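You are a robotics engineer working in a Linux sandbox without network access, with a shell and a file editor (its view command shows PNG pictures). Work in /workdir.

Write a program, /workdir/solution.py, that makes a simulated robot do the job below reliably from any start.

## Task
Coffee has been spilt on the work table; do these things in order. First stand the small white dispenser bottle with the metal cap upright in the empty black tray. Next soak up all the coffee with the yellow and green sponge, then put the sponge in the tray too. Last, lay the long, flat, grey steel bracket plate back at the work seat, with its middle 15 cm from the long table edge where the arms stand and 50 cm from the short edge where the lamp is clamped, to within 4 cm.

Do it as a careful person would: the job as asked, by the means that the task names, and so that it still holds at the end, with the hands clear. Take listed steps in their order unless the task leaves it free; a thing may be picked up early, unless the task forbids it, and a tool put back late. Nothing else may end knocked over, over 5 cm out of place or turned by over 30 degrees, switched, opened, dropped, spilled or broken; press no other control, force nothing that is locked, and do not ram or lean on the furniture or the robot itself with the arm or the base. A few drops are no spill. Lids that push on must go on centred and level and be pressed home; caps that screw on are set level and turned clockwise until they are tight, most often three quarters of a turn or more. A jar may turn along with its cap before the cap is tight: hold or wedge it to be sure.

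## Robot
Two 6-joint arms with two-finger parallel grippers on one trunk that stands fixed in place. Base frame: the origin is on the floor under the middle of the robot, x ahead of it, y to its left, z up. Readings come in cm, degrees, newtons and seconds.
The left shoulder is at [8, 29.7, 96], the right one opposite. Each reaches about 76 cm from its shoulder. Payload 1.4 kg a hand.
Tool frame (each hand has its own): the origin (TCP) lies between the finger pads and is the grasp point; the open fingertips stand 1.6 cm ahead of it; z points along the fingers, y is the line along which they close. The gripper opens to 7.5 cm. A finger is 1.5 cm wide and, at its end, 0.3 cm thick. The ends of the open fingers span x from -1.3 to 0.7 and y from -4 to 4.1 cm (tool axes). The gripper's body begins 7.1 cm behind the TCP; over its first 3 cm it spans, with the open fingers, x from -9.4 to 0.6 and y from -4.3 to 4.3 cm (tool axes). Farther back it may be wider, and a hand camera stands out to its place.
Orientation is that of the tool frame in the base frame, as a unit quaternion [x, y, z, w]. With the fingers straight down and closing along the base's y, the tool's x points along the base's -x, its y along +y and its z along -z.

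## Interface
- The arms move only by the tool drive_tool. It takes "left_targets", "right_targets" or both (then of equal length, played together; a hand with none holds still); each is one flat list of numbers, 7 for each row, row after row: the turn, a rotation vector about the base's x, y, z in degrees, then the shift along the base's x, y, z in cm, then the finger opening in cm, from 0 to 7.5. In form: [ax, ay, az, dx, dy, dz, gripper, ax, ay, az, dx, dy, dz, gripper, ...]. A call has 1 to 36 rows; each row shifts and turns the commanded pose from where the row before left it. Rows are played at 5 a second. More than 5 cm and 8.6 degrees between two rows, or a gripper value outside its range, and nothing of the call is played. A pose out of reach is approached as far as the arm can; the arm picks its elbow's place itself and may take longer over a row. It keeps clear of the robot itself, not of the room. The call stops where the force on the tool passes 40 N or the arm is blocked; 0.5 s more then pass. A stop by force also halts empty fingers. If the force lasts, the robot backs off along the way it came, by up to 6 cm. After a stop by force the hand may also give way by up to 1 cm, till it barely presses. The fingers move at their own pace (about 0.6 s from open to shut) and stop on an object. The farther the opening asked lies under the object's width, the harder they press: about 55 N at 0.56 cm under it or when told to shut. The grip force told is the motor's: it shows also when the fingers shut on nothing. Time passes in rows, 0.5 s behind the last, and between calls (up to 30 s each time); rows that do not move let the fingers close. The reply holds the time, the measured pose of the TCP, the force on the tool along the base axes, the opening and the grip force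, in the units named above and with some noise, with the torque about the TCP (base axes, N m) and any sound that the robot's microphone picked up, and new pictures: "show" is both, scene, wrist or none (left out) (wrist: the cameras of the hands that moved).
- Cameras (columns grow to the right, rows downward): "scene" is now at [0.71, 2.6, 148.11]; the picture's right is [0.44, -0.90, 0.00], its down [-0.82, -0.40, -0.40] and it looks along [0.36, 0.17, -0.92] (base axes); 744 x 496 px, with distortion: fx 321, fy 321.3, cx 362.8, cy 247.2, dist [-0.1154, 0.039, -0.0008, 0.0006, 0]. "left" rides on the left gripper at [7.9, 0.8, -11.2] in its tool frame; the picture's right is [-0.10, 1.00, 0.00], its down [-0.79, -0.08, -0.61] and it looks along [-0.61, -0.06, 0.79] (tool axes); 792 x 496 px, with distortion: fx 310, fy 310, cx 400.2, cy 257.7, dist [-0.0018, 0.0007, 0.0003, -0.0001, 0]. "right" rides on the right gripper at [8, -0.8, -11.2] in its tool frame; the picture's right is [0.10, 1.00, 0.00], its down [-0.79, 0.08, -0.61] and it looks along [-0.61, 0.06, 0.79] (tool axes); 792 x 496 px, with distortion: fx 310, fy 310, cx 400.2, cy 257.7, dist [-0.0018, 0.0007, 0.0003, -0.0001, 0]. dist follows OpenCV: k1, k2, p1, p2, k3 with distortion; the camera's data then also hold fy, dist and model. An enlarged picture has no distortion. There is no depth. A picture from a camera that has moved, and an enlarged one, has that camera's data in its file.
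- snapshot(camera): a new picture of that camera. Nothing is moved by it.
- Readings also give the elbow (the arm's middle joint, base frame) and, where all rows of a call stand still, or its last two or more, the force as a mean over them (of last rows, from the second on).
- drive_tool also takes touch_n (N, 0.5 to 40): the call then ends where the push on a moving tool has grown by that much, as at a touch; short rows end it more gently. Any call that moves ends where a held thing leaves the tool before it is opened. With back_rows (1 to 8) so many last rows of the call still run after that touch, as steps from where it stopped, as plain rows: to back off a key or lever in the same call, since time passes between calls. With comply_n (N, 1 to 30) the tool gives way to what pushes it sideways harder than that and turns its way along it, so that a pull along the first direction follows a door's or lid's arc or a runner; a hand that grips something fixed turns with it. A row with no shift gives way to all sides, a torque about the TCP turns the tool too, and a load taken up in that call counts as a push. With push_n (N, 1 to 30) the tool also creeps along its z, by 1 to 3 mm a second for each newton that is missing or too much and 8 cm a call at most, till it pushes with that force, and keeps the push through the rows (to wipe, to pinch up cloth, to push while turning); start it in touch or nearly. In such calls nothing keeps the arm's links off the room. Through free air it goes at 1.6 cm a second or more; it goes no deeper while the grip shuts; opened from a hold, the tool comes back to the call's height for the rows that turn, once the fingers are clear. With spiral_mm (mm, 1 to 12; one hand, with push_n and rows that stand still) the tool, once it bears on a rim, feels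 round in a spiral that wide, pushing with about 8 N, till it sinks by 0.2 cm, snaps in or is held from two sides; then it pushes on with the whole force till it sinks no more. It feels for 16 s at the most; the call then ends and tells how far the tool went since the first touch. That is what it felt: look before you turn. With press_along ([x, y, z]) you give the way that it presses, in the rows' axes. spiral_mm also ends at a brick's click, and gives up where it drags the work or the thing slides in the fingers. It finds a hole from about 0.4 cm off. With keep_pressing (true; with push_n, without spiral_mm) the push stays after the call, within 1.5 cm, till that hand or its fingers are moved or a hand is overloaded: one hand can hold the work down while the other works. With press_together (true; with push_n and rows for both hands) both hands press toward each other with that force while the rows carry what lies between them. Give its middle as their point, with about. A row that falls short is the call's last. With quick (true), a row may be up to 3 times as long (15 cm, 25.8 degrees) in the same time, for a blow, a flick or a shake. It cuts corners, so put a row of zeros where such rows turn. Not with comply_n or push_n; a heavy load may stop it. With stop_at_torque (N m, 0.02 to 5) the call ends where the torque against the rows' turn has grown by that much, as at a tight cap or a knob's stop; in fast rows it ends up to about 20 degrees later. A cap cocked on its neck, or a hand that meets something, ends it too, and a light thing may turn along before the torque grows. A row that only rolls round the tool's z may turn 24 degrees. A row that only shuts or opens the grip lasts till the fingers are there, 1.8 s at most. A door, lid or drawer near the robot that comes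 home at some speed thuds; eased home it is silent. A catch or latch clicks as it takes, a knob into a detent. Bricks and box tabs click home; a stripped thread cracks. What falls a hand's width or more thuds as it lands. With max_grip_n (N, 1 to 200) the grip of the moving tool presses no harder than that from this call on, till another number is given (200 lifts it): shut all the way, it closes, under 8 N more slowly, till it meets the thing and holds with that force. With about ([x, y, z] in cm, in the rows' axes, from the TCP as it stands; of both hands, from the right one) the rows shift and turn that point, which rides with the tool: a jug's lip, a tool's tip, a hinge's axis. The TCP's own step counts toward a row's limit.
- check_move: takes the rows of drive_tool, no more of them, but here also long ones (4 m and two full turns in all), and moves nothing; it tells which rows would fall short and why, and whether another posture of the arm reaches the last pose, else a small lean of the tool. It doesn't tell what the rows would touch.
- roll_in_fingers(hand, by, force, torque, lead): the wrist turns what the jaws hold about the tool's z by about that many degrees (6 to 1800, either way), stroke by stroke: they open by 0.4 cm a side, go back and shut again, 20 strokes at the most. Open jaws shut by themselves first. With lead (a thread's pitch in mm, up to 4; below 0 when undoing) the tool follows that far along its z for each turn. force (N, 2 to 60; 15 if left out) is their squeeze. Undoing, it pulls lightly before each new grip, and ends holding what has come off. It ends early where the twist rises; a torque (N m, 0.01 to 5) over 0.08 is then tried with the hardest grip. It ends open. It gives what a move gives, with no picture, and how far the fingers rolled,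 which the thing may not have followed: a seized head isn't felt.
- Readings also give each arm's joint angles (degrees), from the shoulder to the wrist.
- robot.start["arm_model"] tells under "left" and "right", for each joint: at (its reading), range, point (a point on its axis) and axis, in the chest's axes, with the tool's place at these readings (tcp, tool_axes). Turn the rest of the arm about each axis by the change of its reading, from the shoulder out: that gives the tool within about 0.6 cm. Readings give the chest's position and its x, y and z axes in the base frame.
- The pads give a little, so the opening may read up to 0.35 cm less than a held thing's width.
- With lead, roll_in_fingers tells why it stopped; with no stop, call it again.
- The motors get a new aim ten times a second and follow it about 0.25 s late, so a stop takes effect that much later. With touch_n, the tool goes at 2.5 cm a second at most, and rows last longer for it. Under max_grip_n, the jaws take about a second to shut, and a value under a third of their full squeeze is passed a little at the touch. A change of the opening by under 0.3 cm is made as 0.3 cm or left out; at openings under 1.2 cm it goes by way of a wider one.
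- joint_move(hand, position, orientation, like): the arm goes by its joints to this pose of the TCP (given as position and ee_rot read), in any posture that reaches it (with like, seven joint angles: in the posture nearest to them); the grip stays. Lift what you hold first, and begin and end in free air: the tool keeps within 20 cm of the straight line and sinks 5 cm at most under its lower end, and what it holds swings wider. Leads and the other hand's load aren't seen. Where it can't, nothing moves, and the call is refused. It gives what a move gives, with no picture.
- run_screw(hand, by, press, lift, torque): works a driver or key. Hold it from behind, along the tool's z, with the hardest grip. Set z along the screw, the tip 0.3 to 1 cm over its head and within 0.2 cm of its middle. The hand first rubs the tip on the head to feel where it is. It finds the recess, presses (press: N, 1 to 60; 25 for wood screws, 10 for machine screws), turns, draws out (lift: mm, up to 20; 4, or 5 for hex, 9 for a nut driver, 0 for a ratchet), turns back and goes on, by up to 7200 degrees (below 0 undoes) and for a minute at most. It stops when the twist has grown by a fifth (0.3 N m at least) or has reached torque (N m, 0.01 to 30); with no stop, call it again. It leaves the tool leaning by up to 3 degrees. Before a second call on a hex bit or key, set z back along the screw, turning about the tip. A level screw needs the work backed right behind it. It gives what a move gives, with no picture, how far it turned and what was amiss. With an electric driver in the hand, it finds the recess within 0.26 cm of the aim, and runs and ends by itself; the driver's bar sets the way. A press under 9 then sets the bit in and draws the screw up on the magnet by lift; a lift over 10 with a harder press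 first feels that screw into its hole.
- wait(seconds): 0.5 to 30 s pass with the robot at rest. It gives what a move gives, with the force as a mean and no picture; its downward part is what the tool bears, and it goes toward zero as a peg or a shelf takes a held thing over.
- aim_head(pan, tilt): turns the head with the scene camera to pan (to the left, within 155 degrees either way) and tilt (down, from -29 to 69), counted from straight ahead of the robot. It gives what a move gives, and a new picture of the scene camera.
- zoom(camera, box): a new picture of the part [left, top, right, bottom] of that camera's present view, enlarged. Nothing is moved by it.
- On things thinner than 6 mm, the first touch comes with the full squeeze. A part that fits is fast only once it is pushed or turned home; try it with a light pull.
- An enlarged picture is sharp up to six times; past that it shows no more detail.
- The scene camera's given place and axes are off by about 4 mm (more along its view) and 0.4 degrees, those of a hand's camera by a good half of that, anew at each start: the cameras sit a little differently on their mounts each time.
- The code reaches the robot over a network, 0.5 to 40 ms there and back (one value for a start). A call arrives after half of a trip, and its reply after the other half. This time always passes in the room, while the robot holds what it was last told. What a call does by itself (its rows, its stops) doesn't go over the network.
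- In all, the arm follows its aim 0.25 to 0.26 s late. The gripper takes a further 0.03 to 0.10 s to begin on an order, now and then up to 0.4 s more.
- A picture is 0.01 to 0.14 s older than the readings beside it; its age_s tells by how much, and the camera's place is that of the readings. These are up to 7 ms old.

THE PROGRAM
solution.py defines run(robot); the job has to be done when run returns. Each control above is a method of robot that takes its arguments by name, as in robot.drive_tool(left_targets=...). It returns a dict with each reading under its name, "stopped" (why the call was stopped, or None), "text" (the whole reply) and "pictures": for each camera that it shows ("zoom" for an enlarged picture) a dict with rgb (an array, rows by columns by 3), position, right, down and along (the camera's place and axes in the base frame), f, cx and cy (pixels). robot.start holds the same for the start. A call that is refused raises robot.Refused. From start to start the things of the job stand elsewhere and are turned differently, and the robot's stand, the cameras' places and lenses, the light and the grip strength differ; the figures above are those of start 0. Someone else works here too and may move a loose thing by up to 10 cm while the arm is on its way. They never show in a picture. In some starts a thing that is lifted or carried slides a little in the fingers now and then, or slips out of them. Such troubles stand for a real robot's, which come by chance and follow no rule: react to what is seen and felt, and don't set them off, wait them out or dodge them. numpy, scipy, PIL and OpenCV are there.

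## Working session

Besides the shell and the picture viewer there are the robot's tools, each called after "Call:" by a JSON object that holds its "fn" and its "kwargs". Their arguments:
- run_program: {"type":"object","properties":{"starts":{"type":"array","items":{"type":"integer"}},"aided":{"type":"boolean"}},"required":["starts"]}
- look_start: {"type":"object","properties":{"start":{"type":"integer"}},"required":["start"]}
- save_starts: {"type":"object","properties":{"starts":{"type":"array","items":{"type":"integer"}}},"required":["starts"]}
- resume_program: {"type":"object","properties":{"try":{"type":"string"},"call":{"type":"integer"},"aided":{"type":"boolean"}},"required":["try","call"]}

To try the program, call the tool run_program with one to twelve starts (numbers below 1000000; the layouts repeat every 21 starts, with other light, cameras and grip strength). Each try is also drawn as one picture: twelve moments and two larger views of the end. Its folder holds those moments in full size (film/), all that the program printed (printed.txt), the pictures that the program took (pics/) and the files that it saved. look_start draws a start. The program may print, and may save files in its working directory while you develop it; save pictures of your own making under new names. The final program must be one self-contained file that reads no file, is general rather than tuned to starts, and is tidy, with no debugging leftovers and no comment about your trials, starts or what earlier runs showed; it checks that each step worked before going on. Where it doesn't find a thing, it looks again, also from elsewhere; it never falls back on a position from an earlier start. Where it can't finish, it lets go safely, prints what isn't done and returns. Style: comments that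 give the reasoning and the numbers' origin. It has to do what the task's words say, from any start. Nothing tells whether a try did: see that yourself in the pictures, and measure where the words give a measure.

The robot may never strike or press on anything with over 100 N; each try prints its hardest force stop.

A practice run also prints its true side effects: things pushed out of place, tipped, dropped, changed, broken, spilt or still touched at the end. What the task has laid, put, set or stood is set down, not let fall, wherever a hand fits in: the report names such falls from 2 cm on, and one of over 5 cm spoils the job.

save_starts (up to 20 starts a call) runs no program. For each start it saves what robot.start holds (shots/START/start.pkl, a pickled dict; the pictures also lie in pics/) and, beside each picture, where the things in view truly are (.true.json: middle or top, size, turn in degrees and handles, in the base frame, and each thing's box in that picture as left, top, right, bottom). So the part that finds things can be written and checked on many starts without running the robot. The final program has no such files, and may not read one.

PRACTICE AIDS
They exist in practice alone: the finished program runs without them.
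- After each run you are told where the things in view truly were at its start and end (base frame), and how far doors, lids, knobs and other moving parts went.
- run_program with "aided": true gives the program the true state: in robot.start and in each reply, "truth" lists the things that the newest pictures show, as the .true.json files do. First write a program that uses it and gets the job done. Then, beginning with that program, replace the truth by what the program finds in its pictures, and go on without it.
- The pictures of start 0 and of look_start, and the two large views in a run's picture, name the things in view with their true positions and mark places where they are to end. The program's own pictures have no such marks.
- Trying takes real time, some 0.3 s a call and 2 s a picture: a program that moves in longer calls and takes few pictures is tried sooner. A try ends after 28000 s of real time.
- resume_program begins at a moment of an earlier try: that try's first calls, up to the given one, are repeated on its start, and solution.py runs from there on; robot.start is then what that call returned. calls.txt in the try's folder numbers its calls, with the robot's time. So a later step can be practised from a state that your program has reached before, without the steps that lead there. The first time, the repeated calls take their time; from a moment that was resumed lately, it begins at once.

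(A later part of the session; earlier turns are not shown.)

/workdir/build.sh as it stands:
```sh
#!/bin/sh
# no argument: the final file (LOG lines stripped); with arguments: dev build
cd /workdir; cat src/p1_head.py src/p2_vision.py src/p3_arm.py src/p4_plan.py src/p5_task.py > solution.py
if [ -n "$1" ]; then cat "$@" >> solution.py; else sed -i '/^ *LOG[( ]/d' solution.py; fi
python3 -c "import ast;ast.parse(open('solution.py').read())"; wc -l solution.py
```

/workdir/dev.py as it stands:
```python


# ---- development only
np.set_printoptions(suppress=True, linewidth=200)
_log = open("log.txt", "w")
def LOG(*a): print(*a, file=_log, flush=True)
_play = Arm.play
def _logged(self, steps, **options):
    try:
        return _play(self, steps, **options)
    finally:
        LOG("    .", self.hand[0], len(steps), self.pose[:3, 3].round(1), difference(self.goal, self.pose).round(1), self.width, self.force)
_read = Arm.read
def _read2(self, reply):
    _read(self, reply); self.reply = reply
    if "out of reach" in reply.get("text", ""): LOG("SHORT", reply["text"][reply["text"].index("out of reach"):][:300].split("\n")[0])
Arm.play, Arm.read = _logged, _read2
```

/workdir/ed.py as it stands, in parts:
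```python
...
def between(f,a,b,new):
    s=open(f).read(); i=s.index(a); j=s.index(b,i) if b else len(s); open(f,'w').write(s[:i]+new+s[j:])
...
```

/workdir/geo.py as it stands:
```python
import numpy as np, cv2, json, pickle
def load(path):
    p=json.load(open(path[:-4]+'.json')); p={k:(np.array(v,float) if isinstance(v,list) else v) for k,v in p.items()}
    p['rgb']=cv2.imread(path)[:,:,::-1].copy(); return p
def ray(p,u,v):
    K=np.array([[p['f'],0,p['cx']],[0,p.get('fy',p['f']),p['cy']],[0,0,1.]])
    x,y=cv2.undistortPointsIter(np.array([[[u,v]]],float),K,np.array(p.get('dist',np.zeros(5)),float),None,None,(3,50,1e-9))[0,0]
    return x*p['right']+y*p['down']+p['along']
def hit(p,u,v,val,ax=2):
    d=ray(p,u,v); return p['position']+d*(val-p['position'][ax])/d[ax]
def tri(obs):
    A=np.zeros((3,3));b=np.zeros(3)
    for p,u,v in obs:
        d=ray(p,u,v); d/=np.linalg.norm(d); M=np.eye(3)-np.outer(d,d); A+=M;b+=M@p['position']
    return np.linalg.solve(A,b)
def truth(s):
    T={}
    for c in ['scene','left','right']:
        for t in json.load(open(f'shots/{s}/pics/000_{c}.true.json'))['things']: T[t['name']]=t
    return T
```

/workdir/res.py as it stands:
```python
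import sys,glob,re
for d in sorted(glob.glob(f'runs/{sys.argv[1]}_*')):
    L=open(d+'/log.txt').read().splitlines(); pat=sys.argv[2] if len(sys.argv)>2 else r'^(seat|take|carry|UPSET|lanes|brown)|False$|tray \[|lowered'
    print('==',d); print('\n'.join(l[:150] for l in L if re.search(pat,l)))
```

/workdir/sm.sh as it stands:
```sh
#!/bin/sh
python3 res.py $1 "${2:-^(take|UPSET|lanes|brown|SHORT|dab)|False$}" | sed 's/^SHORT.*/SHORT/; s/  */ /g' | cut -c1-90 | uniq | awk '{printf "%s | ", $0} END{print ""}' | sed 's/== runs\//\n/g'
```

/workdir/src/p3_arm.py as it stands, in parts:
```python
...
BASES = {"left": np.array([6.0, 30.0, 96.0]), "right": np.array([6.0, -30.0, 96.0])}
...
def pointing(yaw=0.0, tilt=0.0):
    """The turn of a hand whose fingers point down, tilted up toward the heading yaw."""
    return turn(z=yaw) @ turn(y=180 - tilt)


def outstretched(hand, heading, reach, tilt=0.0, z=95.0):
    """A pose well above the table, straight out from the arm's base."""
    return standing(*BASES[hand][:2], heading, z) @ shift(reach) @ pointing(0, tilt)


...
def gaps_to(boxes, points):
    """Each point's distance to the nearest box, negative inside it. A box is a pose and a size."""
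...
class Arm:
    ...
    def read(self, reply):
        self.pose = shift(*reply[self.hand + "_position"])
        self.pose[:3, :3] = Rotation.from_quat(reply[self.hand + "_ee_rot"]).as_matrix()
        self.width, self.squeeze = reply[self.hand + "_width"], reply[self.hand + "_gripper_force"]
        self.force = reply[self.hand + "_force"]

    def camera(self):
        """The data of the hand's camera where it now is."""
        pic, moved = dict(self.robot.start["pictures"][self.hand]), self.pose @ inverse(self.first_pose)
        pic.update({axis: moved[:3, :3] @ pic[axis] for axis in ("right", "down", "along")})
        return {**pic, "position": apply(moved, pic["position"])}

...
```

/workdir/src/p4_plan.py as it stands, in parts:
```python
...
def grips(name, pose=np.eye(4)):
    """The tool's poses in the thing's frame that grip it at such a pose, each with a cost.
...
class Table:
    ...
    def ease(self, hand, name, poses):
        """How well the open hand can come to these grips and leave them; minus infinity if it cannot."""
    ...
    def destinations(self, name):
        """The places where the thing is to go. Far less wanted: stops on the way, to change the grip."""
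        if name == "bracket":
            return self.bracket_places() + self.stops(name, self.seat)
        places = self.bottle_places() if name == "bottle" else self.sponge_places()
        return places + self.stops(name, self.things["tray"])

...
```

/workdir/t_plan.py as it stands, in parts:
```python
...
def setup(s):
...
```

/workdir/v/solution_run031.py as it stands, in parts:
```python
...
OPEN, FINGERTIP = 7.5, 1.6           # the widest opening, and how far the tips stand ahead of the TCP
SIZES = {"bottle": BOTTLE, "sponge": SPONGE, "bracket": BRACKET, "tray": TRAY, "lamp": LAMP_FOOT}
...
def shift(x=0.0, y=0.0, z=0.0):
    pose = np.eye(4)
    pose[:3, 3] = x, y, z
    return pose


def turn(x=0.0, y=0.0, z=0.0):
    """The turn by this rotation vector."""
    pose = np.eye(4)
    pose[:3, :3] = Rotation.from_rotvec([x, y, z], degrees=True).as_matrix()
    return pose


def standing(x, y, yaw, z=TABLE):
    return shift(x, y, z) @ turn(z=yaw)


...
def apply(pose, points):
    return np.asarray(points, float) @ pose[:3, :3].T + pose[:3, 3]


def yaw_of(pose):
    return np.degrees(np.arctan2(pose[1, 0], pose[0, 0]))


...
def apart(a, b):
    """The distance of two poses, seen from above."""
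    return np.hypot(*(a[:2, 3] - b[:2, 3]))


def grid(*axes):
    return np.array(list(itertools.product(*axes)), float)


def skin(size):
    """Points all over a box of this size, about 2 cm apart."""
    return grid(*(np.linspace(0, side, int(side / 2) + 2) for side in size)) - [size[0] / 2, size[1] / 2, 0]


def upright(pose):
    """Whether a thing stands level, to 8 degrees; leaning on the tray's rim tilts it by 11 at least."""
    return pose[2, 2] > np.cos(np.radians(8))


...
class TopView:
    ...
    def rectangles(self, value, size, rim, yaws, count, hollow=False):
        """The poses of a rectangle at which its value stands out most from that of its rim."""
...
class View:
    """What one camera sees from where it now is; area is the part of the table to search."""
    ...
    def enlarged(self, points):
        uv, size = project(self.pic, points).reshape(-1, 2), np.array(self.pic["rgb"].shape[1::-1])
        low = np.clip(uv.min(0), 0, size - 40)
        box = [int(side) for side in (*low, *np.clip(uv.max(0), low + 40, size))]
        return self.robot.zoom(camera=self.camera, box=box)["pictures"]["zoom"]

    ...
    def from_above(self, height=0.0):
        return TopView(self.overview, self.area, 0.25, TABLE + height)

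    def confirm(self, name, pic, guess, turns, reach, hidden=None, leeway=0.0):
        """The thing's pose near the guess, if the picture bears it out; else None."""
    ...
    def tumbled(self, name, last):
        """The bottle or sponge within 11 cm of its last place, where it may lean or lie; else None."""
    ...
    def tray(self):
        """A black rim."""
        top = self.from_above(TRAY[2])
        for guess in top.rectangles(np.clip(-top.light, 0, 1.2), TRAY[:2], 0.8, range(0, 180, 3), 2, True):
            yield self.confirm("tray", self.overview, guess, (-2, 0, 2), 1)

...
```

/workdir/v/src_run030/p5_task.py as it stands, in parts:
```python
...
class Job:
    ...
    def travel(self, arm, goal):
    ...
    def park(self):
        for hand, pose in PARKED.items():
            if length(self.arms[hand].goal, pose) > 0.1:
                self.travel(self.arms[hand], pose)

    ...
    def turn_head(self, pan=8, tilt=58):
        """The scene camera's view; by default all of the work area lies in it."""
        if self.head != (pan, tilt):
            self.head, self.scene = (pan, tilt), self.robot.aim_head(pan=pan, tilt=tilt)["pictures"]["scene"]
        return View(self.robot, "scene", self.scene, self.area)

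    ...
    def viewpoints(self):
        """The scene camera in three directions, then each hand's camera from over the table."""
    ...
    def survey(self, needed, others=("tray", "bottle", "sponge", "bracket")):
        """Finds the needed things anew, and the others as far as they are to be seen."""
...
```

View /workdir/v/a.png

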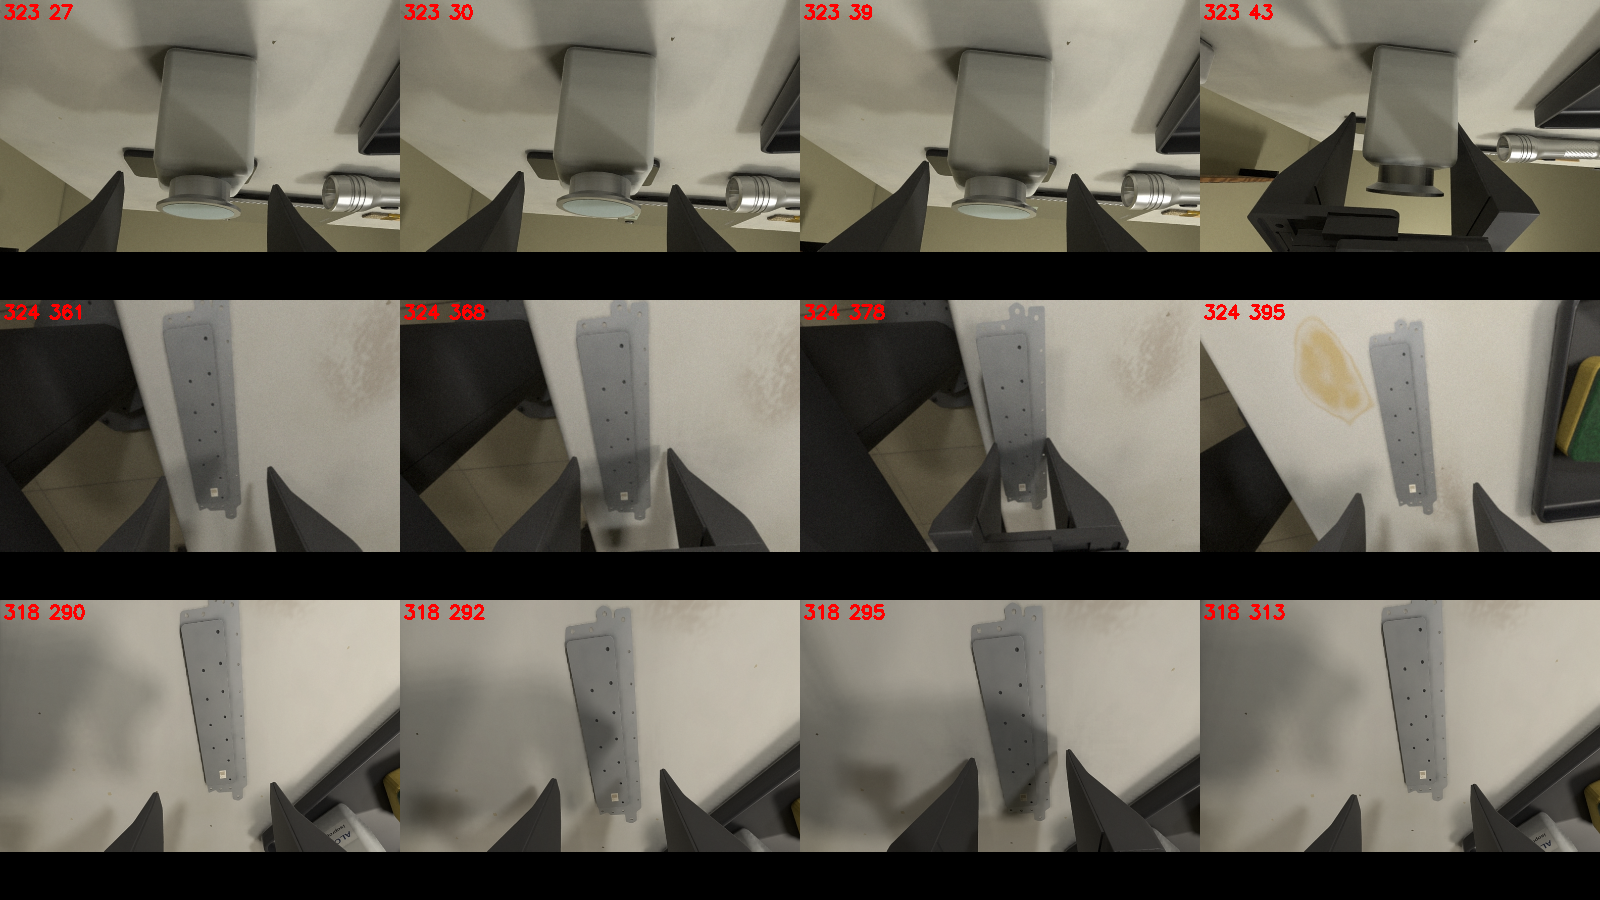

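```bash
cd /workdir; ./build.sh dev.py
```

```text
1542 solution.py
```

Call:
{"fn": "run_program", "kwargs": {"starts": [322,320,247,255]}}

```text
start 322: the program ran to its end; ended at 464 s after 441 calls; force stops 0; side effects: none; picture: runs/033_start322/film.png
truly, at the start (base frame, cm): alcohol dispenser middle [46.9, -26.9, 79.6], turned 6.0 degrees; parts tray top [53.7, -4.5, 75.4], turned 97.0 degrees; sponge middle [38.8, 18.5, 76.6]; steel bracket middle [36.5, -6.0, 75.1], turned -148.0 degrees; stained table front top [25.0, 7.0, 75.0], turned -90.0 degrees; lamp switch middle [42.5, -33.6, 78.2], turned to 12.0 degrees (shut -12.0, open 12.0); pliers middle [29.9, 37.8, 75.8], turned -178.0 degrees; black parts tray middle [53.7, -4.5, 76.1], turned 97.0 degrees; keyboard flat lead middle [31.7, 49.6, 77.7], turned to -0.1 degrees (shut -25.0, open 150.0); keyboard flat lead end middle [37.0, 51.4, 78.3], turned to -0.0 degrees (shut -25.0, open 150.0)
truly, at the end (base frame, cm): alcohol dispenser middle [52.8, -11.7, 80.0], turned 100.0 degrees; parts tray top [53.7, -4.5, 75.4], turned 97.0 degrees; sponge middle [53.3, -0.9, 77.0]; steel bracket middle [29.7, 9.7, 75.1], turned -151.0 degrees; stained table front top [25.0, 7.0, 75.0], turned -90.0 degrees; keyboard flat lead end middle [37.0, 51.4, 78.3], turned to -0.0 degrees (shut -25.0, open 150.0); big flat screwdriver middle [31.3, 66.0, 77.0], turned 65.0 degrees; keyboard flat lead middle [31.7, 49.6, 77.7], turned to -0.1 degrees (shut -25.0, open 150.0); new laptop keyboard middle [35.2, 64.3, 75.6], turned -90.0 degrees; laptop top case middle [32.1, 64.0, 75.6], turned -90.0 degrees; silicone repair mat middle [40.7, 63.3, 75.4], turned -90.0 degrees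; steel pry tool middle [45.4, 60.6, 75.4], turned -92.0 degrees; black plastic strip middle [47.2, 66.8, 75.7], turned -106.0 degrees; tweezers arm middle [52.0, 55.4, 76.1], turned to -0.0 degrees (shut 0.0, open 3.0); steel tweezers middle [52.0, 54.9, 75.6], turned -94.0 degrees; grey plastic strip middle [53.2, 65.8, 75.6], turned -97.0 degrees
truly, parts that move: lamp switch turns from -12 (shut) to 12 (open) degrees: 12 at the start, 12 to 12 on the way, 12 at the end; keyboard flat lead turns from -25 (shut) to 150 (open) degrees: -0.1 at the start, -0.1 to -0.1 on the way, -0.1 at the end; keyboard flat lead end turns from -25 (shut) to 150 (open) degrees: -0 at the start, -0 to -0 on the way, -0 at the end; tweezers arm turns from 0 (shut) to 3 (open) degrees: -0 at the start, -0 to -0 on the way, -0 at the end
Beginning the step again: the bracket is no longer where it was
The job is done.

start 320: the program ran to its end; ended at 376 s after 368 calls; force stops 0; side effects: none; picture: runs/033_start320/film.png
truly, at the start (base frame, cm): alcohol dispenser middle [54.7, -24.9, 79.6], turned -117.0 degrees; parts tray top [44.3, -3.4, 75.4], turned -159.0 degrees; sponge middle [54.0, 23.7, 76.6]; steel bracket middle [27.4, -22.0, 75.1], turned -89.0 degrees; stained table front top [25.0, 12.0, 75.0], turned -90.0 degrees; black parts tray middle [44.3, -3.4, 76.1], turned -159.0 degrees; lamp switch middle [42.5, -28.6, 78.2], turned to 12.0 degrees (shut -12.0, open 12.0); pliers middle [29.9, 42.8, 75.8], turned -178.0 degrees; insulating tape middle [65.0, 12.2, 75.9], turned -90.0 degrees; torch middle [67.0, 0.2, 77.2], turned -90.0 degrees
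truly, at the end (base frame, cm): alcohol dispenser middle [50.0, -2.4, 80.0], turned -68.0 degrees; parts tray top [44.3, -3.4, 75.4], turned -159.0 degrees; sponge middle [39.6, -4.5, 77.0]; steel bracket middle [24.5, -31.2, 75.1], turned -109.0 degrees; stained table front top [25.0, 12.0, 75.0], turned -90.0 degrees; keyboard flat lead end middle [37.0, 56.4, 78.3], turned to -0.0 degrees (shut -25.0, open 150.0); keyboard flat lead middle [31.7, 54.6, 77.7], turned to -0.1 degrees (shut -25.0, open 150.0); big flat screwdriver middle [31.3, 71.0, 77.0], turned 65.0 degrees; new laptop keyboard middle [35.2, 69.3, 75.6], turned -90.0 degrees; laptop top case middle [32.1, 69.0, 75.6], turned -90.0 degrees; steel pry tool middle [45.4, 65.6, 75.4], turned -92.0 degrees; silicone repair mat middle [40.7, 68.3, 75.4], turned -90.0 degrees; black plastic strip middle [47.2, 71.8, 75.7], turned -106.0 degrees; tweezers arm middle [52.0, 60.4, 76.1], turned to -0.0 degrees (shut 0.0, open 3.0); pliers middle [29.9, 42.8, 75.8], turned -178.0 degrees; steel tweezers middle [52.0, 59.9, 75.6], turned -94.0 degrees
truly, parts that move: lamp switch turns from -12 (shut) to 12 (open) degrees: 12 at the start, 12 to 12 on the way, 12 at the end; tweezers arm turns from 0 (shut) to 3 (open) degrees: -0 at the start, -0 to -0 on the way, -0 at the end; keyboard flat lead end turns from -25 (shut) to 150 (open) degrees: -0 at the start, -0 to -0 on the way, -0 at the end; keyboard flat lead turns from -25 (shut) to 150 (open) degrees: -0.1 at the start, -0.1 to -0.1 on the way, -0.1 at the end
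Beginning the step again: the bracket is no longer where it was
Stopped: not to be found: bracket. Not done: laying the bracket at the work seat; checking that all has stayed in place.

start 247: the program ran to its end; ended at 363 s after 356 calls; force stops 0; side effects: none; picture: runs/033_start247/film.png
truly, at the start (base frame, cm): alcohol dispenser middle [39.9, -14.1, 79.6], turned 167.0 degrees; parts tray top [53.4, 4.0, 75.4], turned -90.0 degrees; sponge middle [33.8, 30.9, 76.6]; steel bracket middle [29.1, -26.0, 75.1], turned 35.0 degrees; stained table front top [25.0, 12.0, 75.0], turned -90.0 degrees; black parts tray middle [53.4, 4.0, 76.1], turned -90.0 degrees; lamp switch middle [42.5, -28.6, 78.2], turned to 12.0 degrees (shut -12.0, open 12.0); pliers middle [29.9, 42.8, 75.8], turned -178.0 degrees; insulating tape middle [68.4, 17.0, 75.9], turned -90.0 degrees; torch middle [70.4, 5.0, 77.2], turned -90.0 degrees
truly, at the end (base frame, cm): alcohol dispenser middle [51.0, -2.7, 80.0], turned -177.0 degrees; parts tray top [53.4, 4.0, 75.4], turned -90.0 degrees; sponge middle [53.2, 7.8, 77.0]; steel bracket middle [29.2, 15.1, 75.1], turned 159.0 degrees; stained table front top [25.0, 12.0, 75.0], turned -90.0 degrees; keyboard flat lead end middle [37.0, 56.4, 78.3], turned to -0.0 degrees (shut -25.0, open 150.0); keyboard flat lead middle [31.7, 54.6, 77.7], turned to -0.1 degrees (shut -25.0, open 150.0); big flat screwdriver middle [31.3, 71.0, 77.0], turned 65.0 degrees; new laptop keyboard middle [35.2, 69.3, 75.6], turned -90.0 degrees; laptop top case middle [32.1, 69.0, 75.6], turned -90.0 degrees; silicone repair mat middle [40.7, 68.3, 75.4], turned -90.0 degrees; steel pry tool middle [45.4, 65.6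, 75.4], turned -92.0 degrees; black plastic strip middle [47.2, 71.8, 75.7], turned -106.0 degrees; tweezers arm middle [52.0, 60.4, 76.1], turned to -0.0 degrees (shut 0.0, open 3.0); steel tweezers middle [52.0, 59.9, 75.6], turned -94.0 degrees; pliers middle [29.9, 42.8, 75.8], turned -178.0 degrees
truly, parts that move: lamp switch turns from -12 (shut) to 12 (open) degrees: 12 at the start, 12 to 12 on the way, 12 at the end; tweezers arm turns from 0 (shut) to 3 (open) degrees: -0 at the start, -0 to -0 on the way, -0 at the end; keyboard flat lead end turns from -25 (shut) to 150 (open) degrees: -0 at the start, -0 to -0 on the way, -0 at the end; keyboard flat lead turns from -25 (shut) to 150 (open) degrees: -0.1 at the start, -0.1 to -0.1 on the way, -0.1 at the end
Beginning the step again: the bottle is no longer where it was
The job is done.

start 255: the program ran to its end; ended at 389 s after 361 calls; force stops 0; side effects: none; picture: runs/033_start255/film.png
truly, at the start (base frame, cm): alcohol dispenser middle [36.6, -26.4, 79.6], turned -77.0 degrees; parts tray top [50.0, 2.2, 75.4], turned -90.0 degrees; sponge middle [44.0, 28.2, 76.6]; steel bracket middle [29.9, -7.2, 75.1], turned 62.0 degrees; stained table front top [25.0, 17.0, 75.0], turned -90.0 degrees; lamp switch middle [42.5, -23.6, 78.2], turned to 12.0 degrees (shut -12.0, open 12.0); pliers middle [29.9, 47.8, 75.8], turned -178.0 degrees; black parts tray middle [50.0, 2.2, 76.1], turned -90.0 degrees; insulating tape middle [65.0, 15.2, 75.9], turned -90.0 degrees; keyboard flat lead middle [31.7, 59.6, 77.7], turned to -0.1 degrees (shut -25.0, open 150.0); keyboard flat lead end middle [37.0, 61.4, 78.3], turned to -0.0 degrees (shut -25.0, open 150.0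)
truly, at the end (base frame, cm): alcohol dispenser middle [46.8, -5.1, 80.0], turned -96.0 degrees; parts tray top [50.0, 2.2, 75.4], turned -90.0 degrees; sponge middle [50.6, 6.1, 77.0]; steel bracket middle [30.3, 19.6, 75.1], turned 48.0 degrees; stained table front top [25.0, 17.0, 75.0], turned -90.0 degrees; keyboard flat lead end middle [37.0, 61.4, 78.3], turned to -0.0 degrees (shut -25.0, open 150.0); keyboard flat lead middle [31.7, 59.6, 77.7], turned to -0.1 degrees (shut -25.0, open 150.0); big flat screwdriver middle [31.3, 76.0, 77.0], turned 65.0 degrees; pliers middle [29.9, 47.8, 75.8], turned -178.0 degrees; laptop top case middle [32.1, 74.0, 75.6], turned -90.0 degrees; new laptop keyboard middle [35.2, 74.3, 75.6], turned -90.0 degrees; steel pry tool middle [45.4, 70.6, 75.4], turned -92.0 degrees; silicone repair mat middle [40.7, 73.3, 75.4], turned -90.0 degrees; tweezers arm middle [52.1, 65.4, 76.1], turned to -0.0 degrees (shut 0.0, open 3.0); steel tweezers middle [52.0, 64.9, 75.6], turned -94.0 degrees; plastic chip middle [49.5, 71.6, 75.3], turned -82.0 degrees
truly, parts that move: lamp switch turns from -12 (shut) to 12 (open) degrees: 12 at the start, 12 to 12 on the way, 12 at the end; keyboard flat lead turns from -25 (shut) to 150 (open) degrees: -0.1 at the start, -0.1 to -0.1 on the way, -0.1 at the end; keyboard flat lead end turns from -25 (shut) to 150 (open) degrees: -0 at the start, -0 to -0 on the way, -0 at the end; tweezers arm turns from 0 (shut) to 3 (open) degrees: -0 at the start, -0 to -0 on the way, -0 at the end
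The job is done.
```

```bash
cd /workdir; ./sm.sh 033; python3 film.py 033; cp v/a.png v/b.png; ls runs/033_start320/pics | grep png | tail -50 | tr '\n' ' '; grep -v "^    \." runs/033_start320/log.txt | tail -14
```

```text
033_start247 | take bottle right 35 |  sight -0.2 False | UPSET the bottle is no longer where it was | take bottle right 30 | take sponge left 0 | lanes 18 1.0 0 | brown 0 [] | take bracket right 20 | 
033_start255 | take bottle right 30 |  sight None False | take sponge left 0 | lanes 26 1.0 -45 | brown 0 [] | take bracket left 10 | 
033_start320 | take bottle right 40 | take sponge left 0 | lanes 25 0.996 -30 | brown 0 [] | take bracket right 0 |  sight -0.18 False | UPSET the bracket is no longer where it was | 
033_start322 | take bottle right 25 | take sponge right 40 | lanes 25 0.992 120 | dab 10 [28.9 1.6] [29.4 2.6] 60 2.2 | brown 19 [[20.8, 9.1], [21.1, 8.9], [21.2, 9.1], [21.4, 9.4]] | dab 19 [21.1 9.2] [23.1 8.2] 150 2.0 | brown 0 [] | take bracket right 0 |  sight -0.23 False | UPSET the bracket is no longer where it was | take bracket left 10 | 
332_zoom.png 333_zoom.png 334_zoom.png 335_zoom.png 336_zoom.png 337_zoom.png 338_zoom.png 344_zoom.png 347_zoom.png 349_zoom.png 356_zoom.png 357_zoom.png 358_zoom.png 359_zoom.png 360_zoom.png 361_zoom.png 362_zoom.png 363_zoom.png 364_zoom.png 365_zoom.png 366_scene.png 367_zoom.png 368_zoom.png 369_zoom.png 370_zoom.png 371_zoom.png 372_zoom.png 373_zoom.png 374_scene.png 375_zoom.png 376_zoom.png 377_zoom.png 378_zoom.png 379_zoom.png 380_zoom.png 381_zoom.png 383_zoom.png 384_zoom.png 385_zoom.png 386_zoom.png 387_zoom.png 388_zoom.png 389_zoom.png 394_zoom.png 395_zoom.png 396_zoom.png 397_zoom.png 398_zoom.png 399_zoom.png 400_zoom.png take bracket right 0
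  sight -0.19 [ 0.8 -1.6  1.3  0.7  0.8  0.3]
  off 9.0 0.67
  sight -0.18 [-0.2 -0.2  0.2 -0.2  0.1 -0. ]
  off 4.2 0.2
  sight -0.18 False
UPSET the bracket is no longer where it was
  fit tray scene 0.69
found tray [43.5 -4.1 74.7] 21
  fit bottle scene 0.3
  fit bottle scene 0.86
found bottle [49.2 -2.8 75.5] 22
  fit sponge scene 0.96
found sponge [39.2 -5.1 75. ] 21
```

View /workdir/runs/033_start320/film.png

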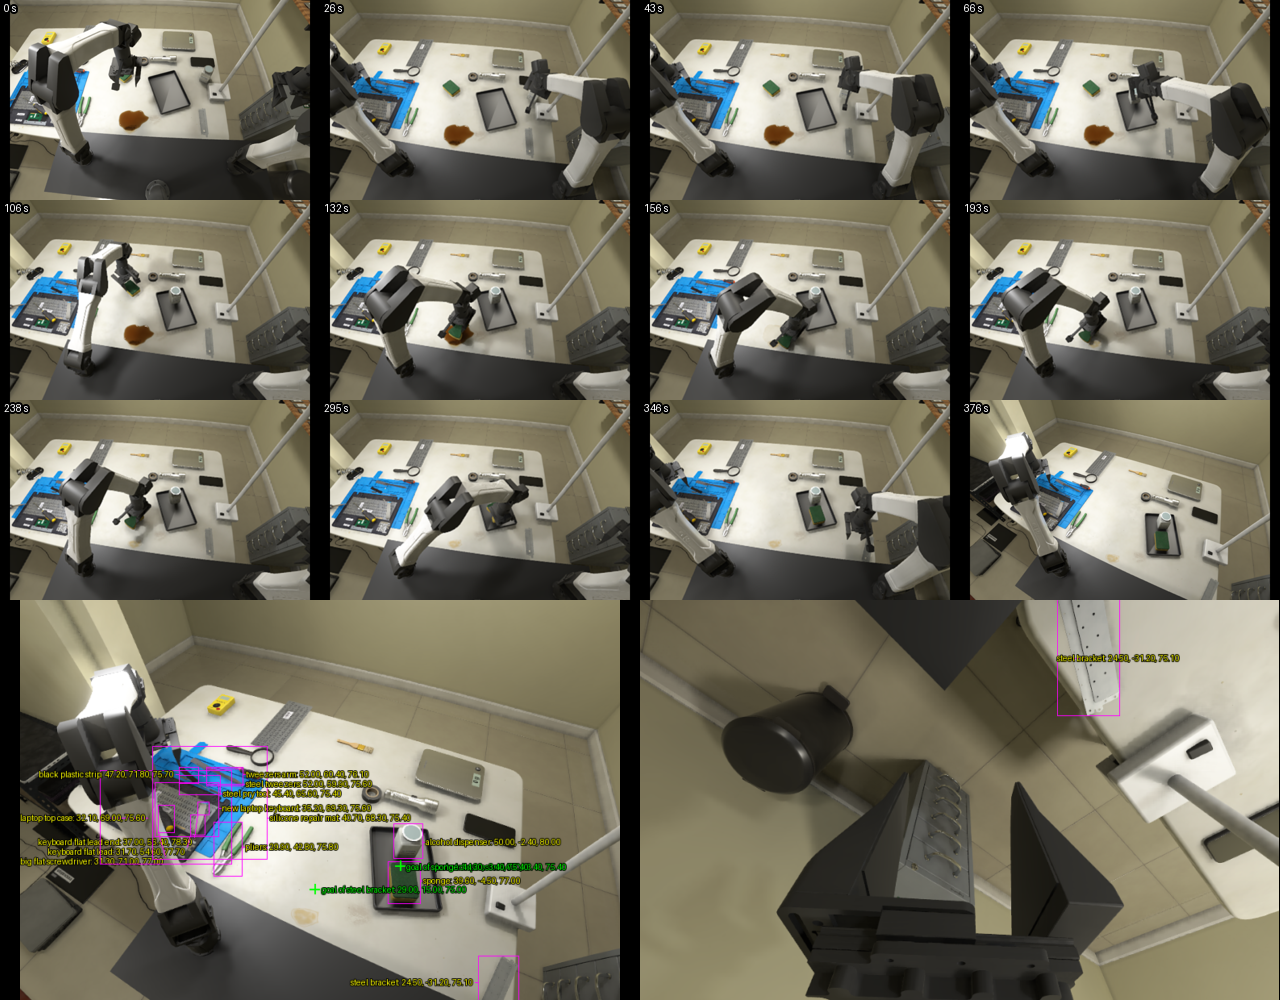

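View /workdir/v/b.png

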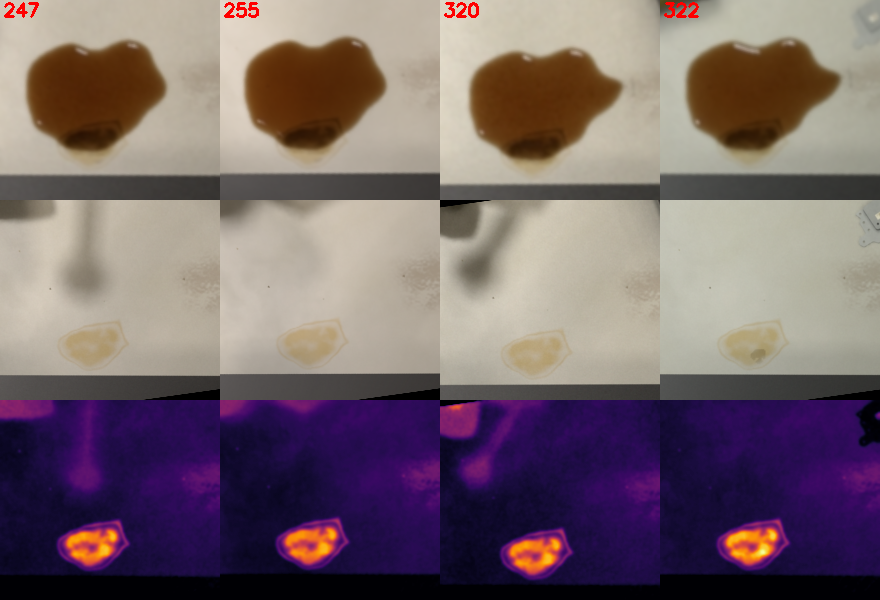

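```bash
cd /workdir; cat > t_corner.py <<'E'
import glob,re,sys,numpy as np,cv2
from geo import *
exec(''.join(open(f'src/{f}.py').read() for f in ('p1_head','p2_vision')))
LOG=lambda *a:None
d='runs/033_start320/pics/'
for n in list(range(356,366))+list(range(367,374))+list(range(375,382))+list(range(383,390))+list(range(394,401)):
    p=load(d+f'{n}_zoom.png'); print(n,round(p['f']),hit(p,372,250,75)[:2].round(1),end=' | ')
ims=[]
for n in (356,367,375,383,394):
    p=load(d+f'{n}_zoom.png'); V=View(None,'scene',p,(12,78,-35,52)); V.overview=p; top=V.from_above()
    pale = ndimage.binary_erosion((np.ptp(top.colour, axis=-1) < 0.25) & (top.light > -0.6), iterations=2)
    blue = np.clip(top.colour[..., 2] - top.colour[..., 0], -0.03, 0.08); v=np.where(pale,blue,0)
    print('\n',n,[(*g[:2,3].round(0),round(yaw_of(g))) for g in top.rectangles(v,(13,3.2),1,range(0,180,6),6)])
    ims.append(np.vstack([np.uint8(np.clip(np.exp(top.colour)*200,0,255))[::-1,::-1,::-1],cv2.applyColorMap(np.uint8((v+.03)/.11*255),cv2.COLORMAP_INFERNO)[::-1,::-1]]))
cv2.imwrite('v/a.png',np.hstack(ims))
E
python3 t_corner.py | sed 's/np.float64//g'
```

```text
356 523 [38.8 11.6] | 357 1893 [53.9 -1.8] | 358 2951 [69.8 -2.2] | 359 1673 [16.4 34.7] | 360 2031 [60.  -4.6] | 361 1411 [20.2 44. ] | 362 1723 [ 44.2 -29.2] | 363 2060 [62.3 12.1] | 364 1934 [53.5 -3.2] | 365 1904 [40.2 -5.9] | 367 472 [42.  12.8] | 368 1929 [54.  -0.9] | 369 2928 [69.5 -2.1] | 370 1665 [20.5 34.1] | 371 1836 [ 43.6 -29. ] | 372 1299 [25.8 44.6] | 373 2089 [60.1 -3.5] | 375 489 [39.2 10. ] | 376 2487 [56.6 -3.6] | 377 2563 [69.8 -2.8] | 378 2009 [17.3 33.8] | 379 1506 [19.9 43.3] | 380 1328 [ 43.6 -28.6] | 381 1619 [26.4 42.8] | 383 310 [271.6 -85. ] | 384 1354 [71.  -8.5] | 385 1408 [ 68.7 -12.7] | 386 1304 [ 74.  -10.4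] | 387 1244 [ 63.3 -29.7] | 388 1156 [ 70.6 -14.9] | 389 1304 [ 65.9 -22.1] | 394 310 [221.7 109.6] | 395 1202 [66.4 12.2] | 396 1294 [73.9  3.3] | 397 1173 [72.4  6.3] | 398 1417 [77.1 -2. ] | 399 1480 [68.2 11.6] | 400 1439 [66.4  9.4] | 
 356 [((54.0), (-2.0), 156), ((69.0), (-2.0), 90), ((18.0), (34.0), 102), ((60.0), (-4.0), 156), ((21.0), (43.0), 174), ((44.0), (-28.0), 0)]

 367 [((54.0), (-2.0), 156), ((69.0), (-2.0), 90), ((17.0), (34.0), 72), ((60.0), (-5.0), 144), ((44.0), (-28.0), 0), ((24.0), (43.0), 0)]

 375 [((54.0), (-2.0), 156), ((70.0), (-2.0), 90), ((18.0), (34.0), 72), ((60.0), (-5.0), 150), ((22.0), (43.0), 168), ((45.0), (-28.0), 0)]

 383 [((69.0), (-5.0), 78), ((69.0), (-11.0), 90), ((78.0), (-10.0), 6), ((66.0), (-28.0), 48), ((63.0), (-4.0), 84), ((68.0), (-19.0), 0)]

 394 [((58.0), (7.0), 138), ((74.0), (5.0), 96), ((62.0), (2.0), 114), ((74.0), (-2.0), 96), ((69.0), (14.0), 156), ((65.0), (8.0), 30)]
```

View /workdir/v/a.png

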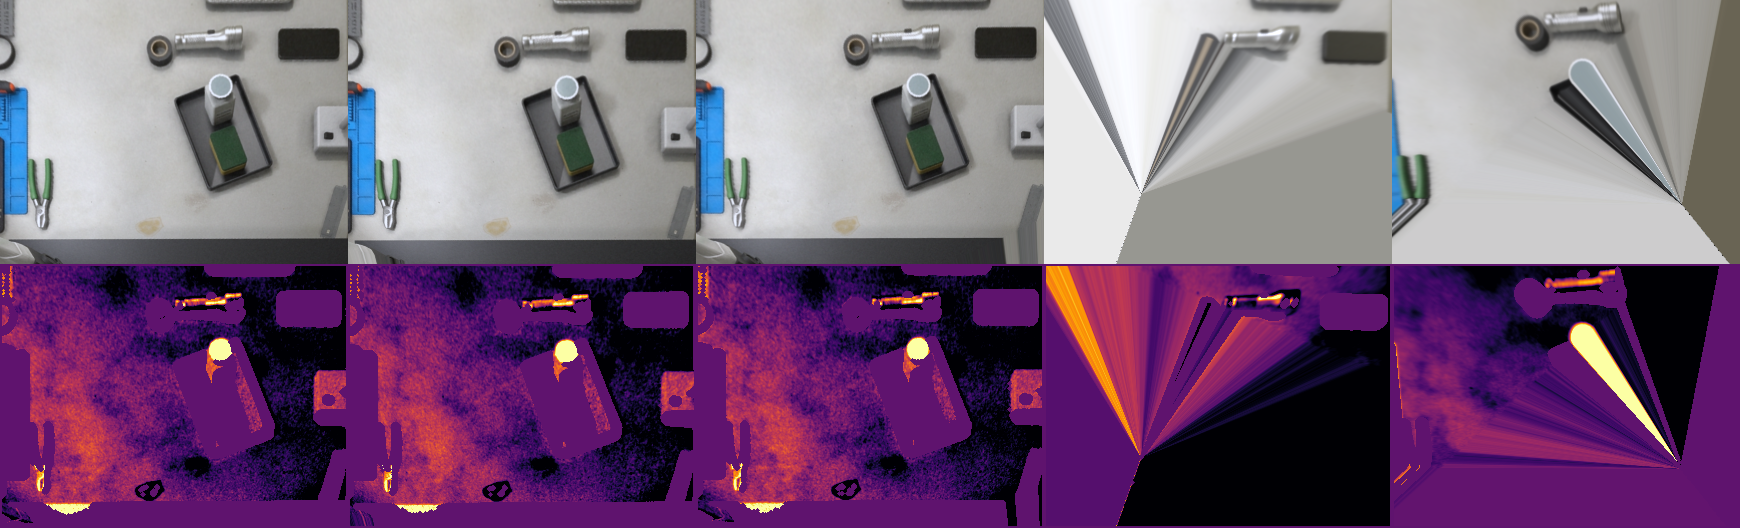

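```bash
cd /workdir; cat v/mc2.txt | grep -c . ; grep "FAIL\|NOWAY" v/mc2.txt; pkill -f "python3 -$"; cat > t_moved.py <<'E'
"""is there a take wherever a thing may be moved to?"""
import os; os.environ['OMP_NUM_THREADS']=os.environ['OPENBLAS_NUM_THREADS']='1'
from t_plan import *
import multiprocessing as mp
name=sys.argv[1]; N=int(sys.argv[2])
def one(s):
    rng=np.random.default_rng(s); J=setup(s); B=J.table; bad=[]; n=0
    if name=='bracket':
        for k in ('bottle','sponge'): B.things[k]=max(B.destinations(k),key=lambda e:e[1])[0]
    home=B.things[name]
    while n<N:
        a=rng.uniform(0,2*np.pi); d=rng.uniform(5,10); p=shift(d*np.cos(a),d*np.sin(a))@home@turn(z=rng.uniform(-25,25))
        pts=apply(p,skin(SIZES[name])); obs=[(q,SIZES[k]) for k,q in B.things.items() if k!=name]
        if gaps_to(obs,pts).min()<0.5 or p[0,3]<B.near+3 or p[1,3]<B.right+3: continue
        n+=1; B.things[name]=p; G=np.array([g for g,c in grips(name)])
        ok=max(B.ease(h,name,p@G).max() for h in BASES)>-np.inf
        if not ok: bad.append((*p[:2,3].round(0).astype(int).tolist(),round(yaw_of(p))%180,round(gaps_to(obs,pts).min(),1).item()))
    return s,home[:2,3].round(0),bad
if __name__=='__main__':
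    with mp.Pool() as P: R=P.map(one,range(21),1)
    for s,h,bad in R:
        if bad: print(s,h,len(bad),bad[:9])
    print('share',sum(len(r[2]) for r in R)/21/N)
E
time python3 t_moved.py bracket 100; time python3 t_moved.py bottle 40
```

```text
86
53 L11 bracket [ 54. -12.] bot r47 4s|sponge FAIL Failed('no lanes') | 
77 L14 bottle [ 63. -27.] bottle FAIL Failed('no take') | 
2 [ 34. -17.] 3 [(42, -14, 14, 0.5), (40, -14, 5, 1.5), (41, -14, 2, 1.9)]
3 [30. -7.] 2 [(20, -9, 133, 14.8), (22, -7, 163, 11.9)]
4 [34. -9.] 4 [(40, -6, 104, 1.2), (40, -2, 95, 1.5), (40, -7, 108, 1.7), (40, -5, 110, 0.9)]
5 [ 27. -22.] 36 [(18, -18, 21, 9.8), (23, -30, 167, 8.7), (20, -22, 168, 10.5), (20, -16, 4, 7.8), (23, -27, 16, 9.2), (21, -16, 7, 6.3), (18, -21, 172, 11.4), (21, -29, 22, 11.3), (20, -22, 161, 10.8)]
7 [36. -6.] 6 [(41, 1, 99, 1.4), (42, -12, 104, 1.1), (42, -13, 103, 1.3), (41, -9, 102, 1.6), (40, 3, 108, 0.8), (41, 0, 102, 1.2)]
8 [ 29. -14.] 1 [(22, -19, 80, 21.4)]
14 [ 30. -23.] 3 [(23, -27, 3, 14.1), (22, -29, 10, 14.6), (22, -26, 22, 14.8)]
15 [ 27. -17.] 8 [(23, -25, 88, 19.5), (23, -11, 92, 13.9), (22, -25, 96, 20.0), (22, -25, 108, 18.3), (23, -24, 82, 19.6), (22, -8, 80, 12.6), (22, -12, 98, 15.0), (23, -12, 88, 13.4)]
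16 [ 29. -26.] 20 [(23, -29, 105, 13.6), (20, -27, 140, 12.5), (20, -26, 148, 12.2), (21, -23, 147, 11.6), (23, -23, 102, 13.9), (20, -27, 118, 14.5), (20, -25, 123, 14.5), (20, -27, 119, 14.7), (19, -26, 132, 14.0)]
18 [25.  1.] 1 [(22, 6, 117, 15.2)]
share 0.04
5 [ 55. -25.] 1 [(59, -31, 86, 5.5)]
12 [ 57. -20.] 1 [(59, -29, 172, 1.0)]
14 [ 62. -21.] 9 [(65, -27, 95, 7.0), (67, -28, 87, 8.9), (62, -30, 83, 4.2), (69, -25, 109, 11.2), (62, -27, 101, 3.6), (66, -25, 105, 8.3), (59, -29, 83, 0.9), (62, -29, 80, 4.2), (63, -29, 91, 4.7)]
20 [66. -8.] 5 [(74, -3, 172, 4.9), (71, -3, 150, 4.6), (73, -9, 159, 10.9), (73, -6, 163, 8.1), (74, -9, 172, 11.4)]
share 0.019047619047619046
real	0m23.774s
user	0m44.389s
sys	0m1.311s

real	0m8.127s
user	0m15.215s
sys	0m0.112s
```

```bash
cd /workdir; cp -r src v/src_run033; python3 - <<'E'
from ed import *
between(V,"    def find(self, name, last):","    def tray(self):",'''    def combed(self, last):
        """The bracket by its holes alone, which also show in deep shade; else None."""
        corners = grid(np.arange(*self.area[:2], 10), np.arange(*self.area[2:], 10))
        tiles = [standing(x + 5, y + 5, 0) for x, y in corners]
        for tile in tiles if last is None else sorted(tiles, key=lambda tile: apart(tile, last)):
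            pic = self.enlarged(apply(tile, grid([-11, 11], [-11, 11], [0])))
            pose = self.confirm("bracket", pic, tile, (), 3)
            if pose is not None:
                return pose
        return None

    def find(self, name, last):
        """The thing's pose, or None. last is where it was last known to be, if anywhere."""
        found = next((found for found in getattr(self, name)() if found is not None), None)
        if found is None and self.camera == "scene":
            if name == "bracket":
                return self.combed(last)
            if name in ("bottle", "sponge") and last is not None:
                return self.tumbled(name, last)
        return found

''')
between(P,"    else:          # across the width;","\n\ndef lifted",'''    else:          # across the width; the tips just over the table, or on it for the thin plate
        if name == "bracket":          # off its middle only where there is no room for that
            spots = [(0, 0.0, 0), (-3.5, 0.0, 6), (3.5, 0.0, 6)]
        else:          # higher up if it leans on a rim
            spots = [(0, 0.7, 0)] if upright(pose) else [(0, 0.7, 0), (0, 1.6, 3)]
        for (along, height, cost), tilt, yaw in itertools.product(spots, (0, 10, 20, 30, 35, 40, 45), (0, 180)):
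            tip = apply(pointing(0, tilt), [0.7, 0, FINGERTIP])          # the fingers' lowest corner
            place = shift(along if height else along - tip[0], 0, height - tip[2])
            yield turn(z=yaw) @ place @ pointing(0, tilt), tilt / 25 + cost
''')
between(T,"    def viewpoints(self):","    def survey(",'''    def viewpoints(self):
        """The scene camera in three directions, then each hand's camera on the near and the far table."""
        for head in ((8, 58), (-12, 52), (25, 52)):
            yield self.turn_head(*head)
        for stance, (hand, heading) in itertools.product(((21, 0, 95), (42, 45, 112)),
                                                         (("left", -15), ("right", 35))):
            arm = self.arms[hand]
            self.travel(arm, outstretched(hand, heading, *stance))
            yield View(self.robot, hand, arm.camera(), self.area)
            self.park()

''')
E
grep -n -A26 "passes = " src/p5_task.py;  python3 t_moved.py bracket 100
```

```text
346:        passes = (under_sponge(np.array(self.track), self.table.wet) > 0.7).sum(0)
347-        self.dab(self.table.wet[passes < 2], 0.0)
348-        for pad in (0.0, -0.3, -0.7, -1.0):          # ever closer to what the lanes swerved round
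349-            spots = self.leftovers()
350-            if not len(spots):
351-                return True
352-            self.dab(spots, pad)
353-        spots = self.leftovers()
354-        area = len(spots) * DROP_CELL ** 2
355-        # Another grip may get at what is left. After that, a mere drop shall not hold up the rest.
356-        if area > (1.5 if self.regripped else 0):
357-            self.table.wet, self.regripped = spots, True
358-            raise Upset("some coffee is left")
359-        if area:
360-            print("Not done: a drop of %.1f square cm is out of the sponge's reach." % area)
361-        return True
362-
363-    def check(self):
364-        """One go at righting whatever has left its place since; says whether all is in place."""
365-        self.survey(["tray", *HOLD])
366-        wrong = [name for name in HOLD if not self.table.in_place(name)]
367-        if wrong:
368-            self.bring(wrong[0])
369-        return not wrong
370-
371-    def repeat(self, step):
372-        """Does a step until it finds itself done."""
5 [ 27. -22.] 3 [(18, -18, 21, 9.8), (18, -21, 172, 11.4), (19, -26, 169, 12.9)]
7 [36. -6.] 5 [(41, 1, 99, 1.4), (42, -12, 104, 1.1), (42, -13, 103, 1.3), (41, -9, 102, 1.6), (41, 0, 102, 1.2)]
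15 [ 27. -17.] 4 [(23, -11, 92, 13.9), (22, -25, 96, 20.0), (22, -8, 80, 12.6), (23, -12, 88, 13.4)]
16 [ 29. -26.] 6 [(20, -27, 118, 14.5), (20, -25, 123, 14.5), (20, -27, 119, 14.7), (20, -29, 113, 14.7), (20, -29, 109, 15.3), (22, -29, 100, 14.9)]
share 0.00857142857142857
```

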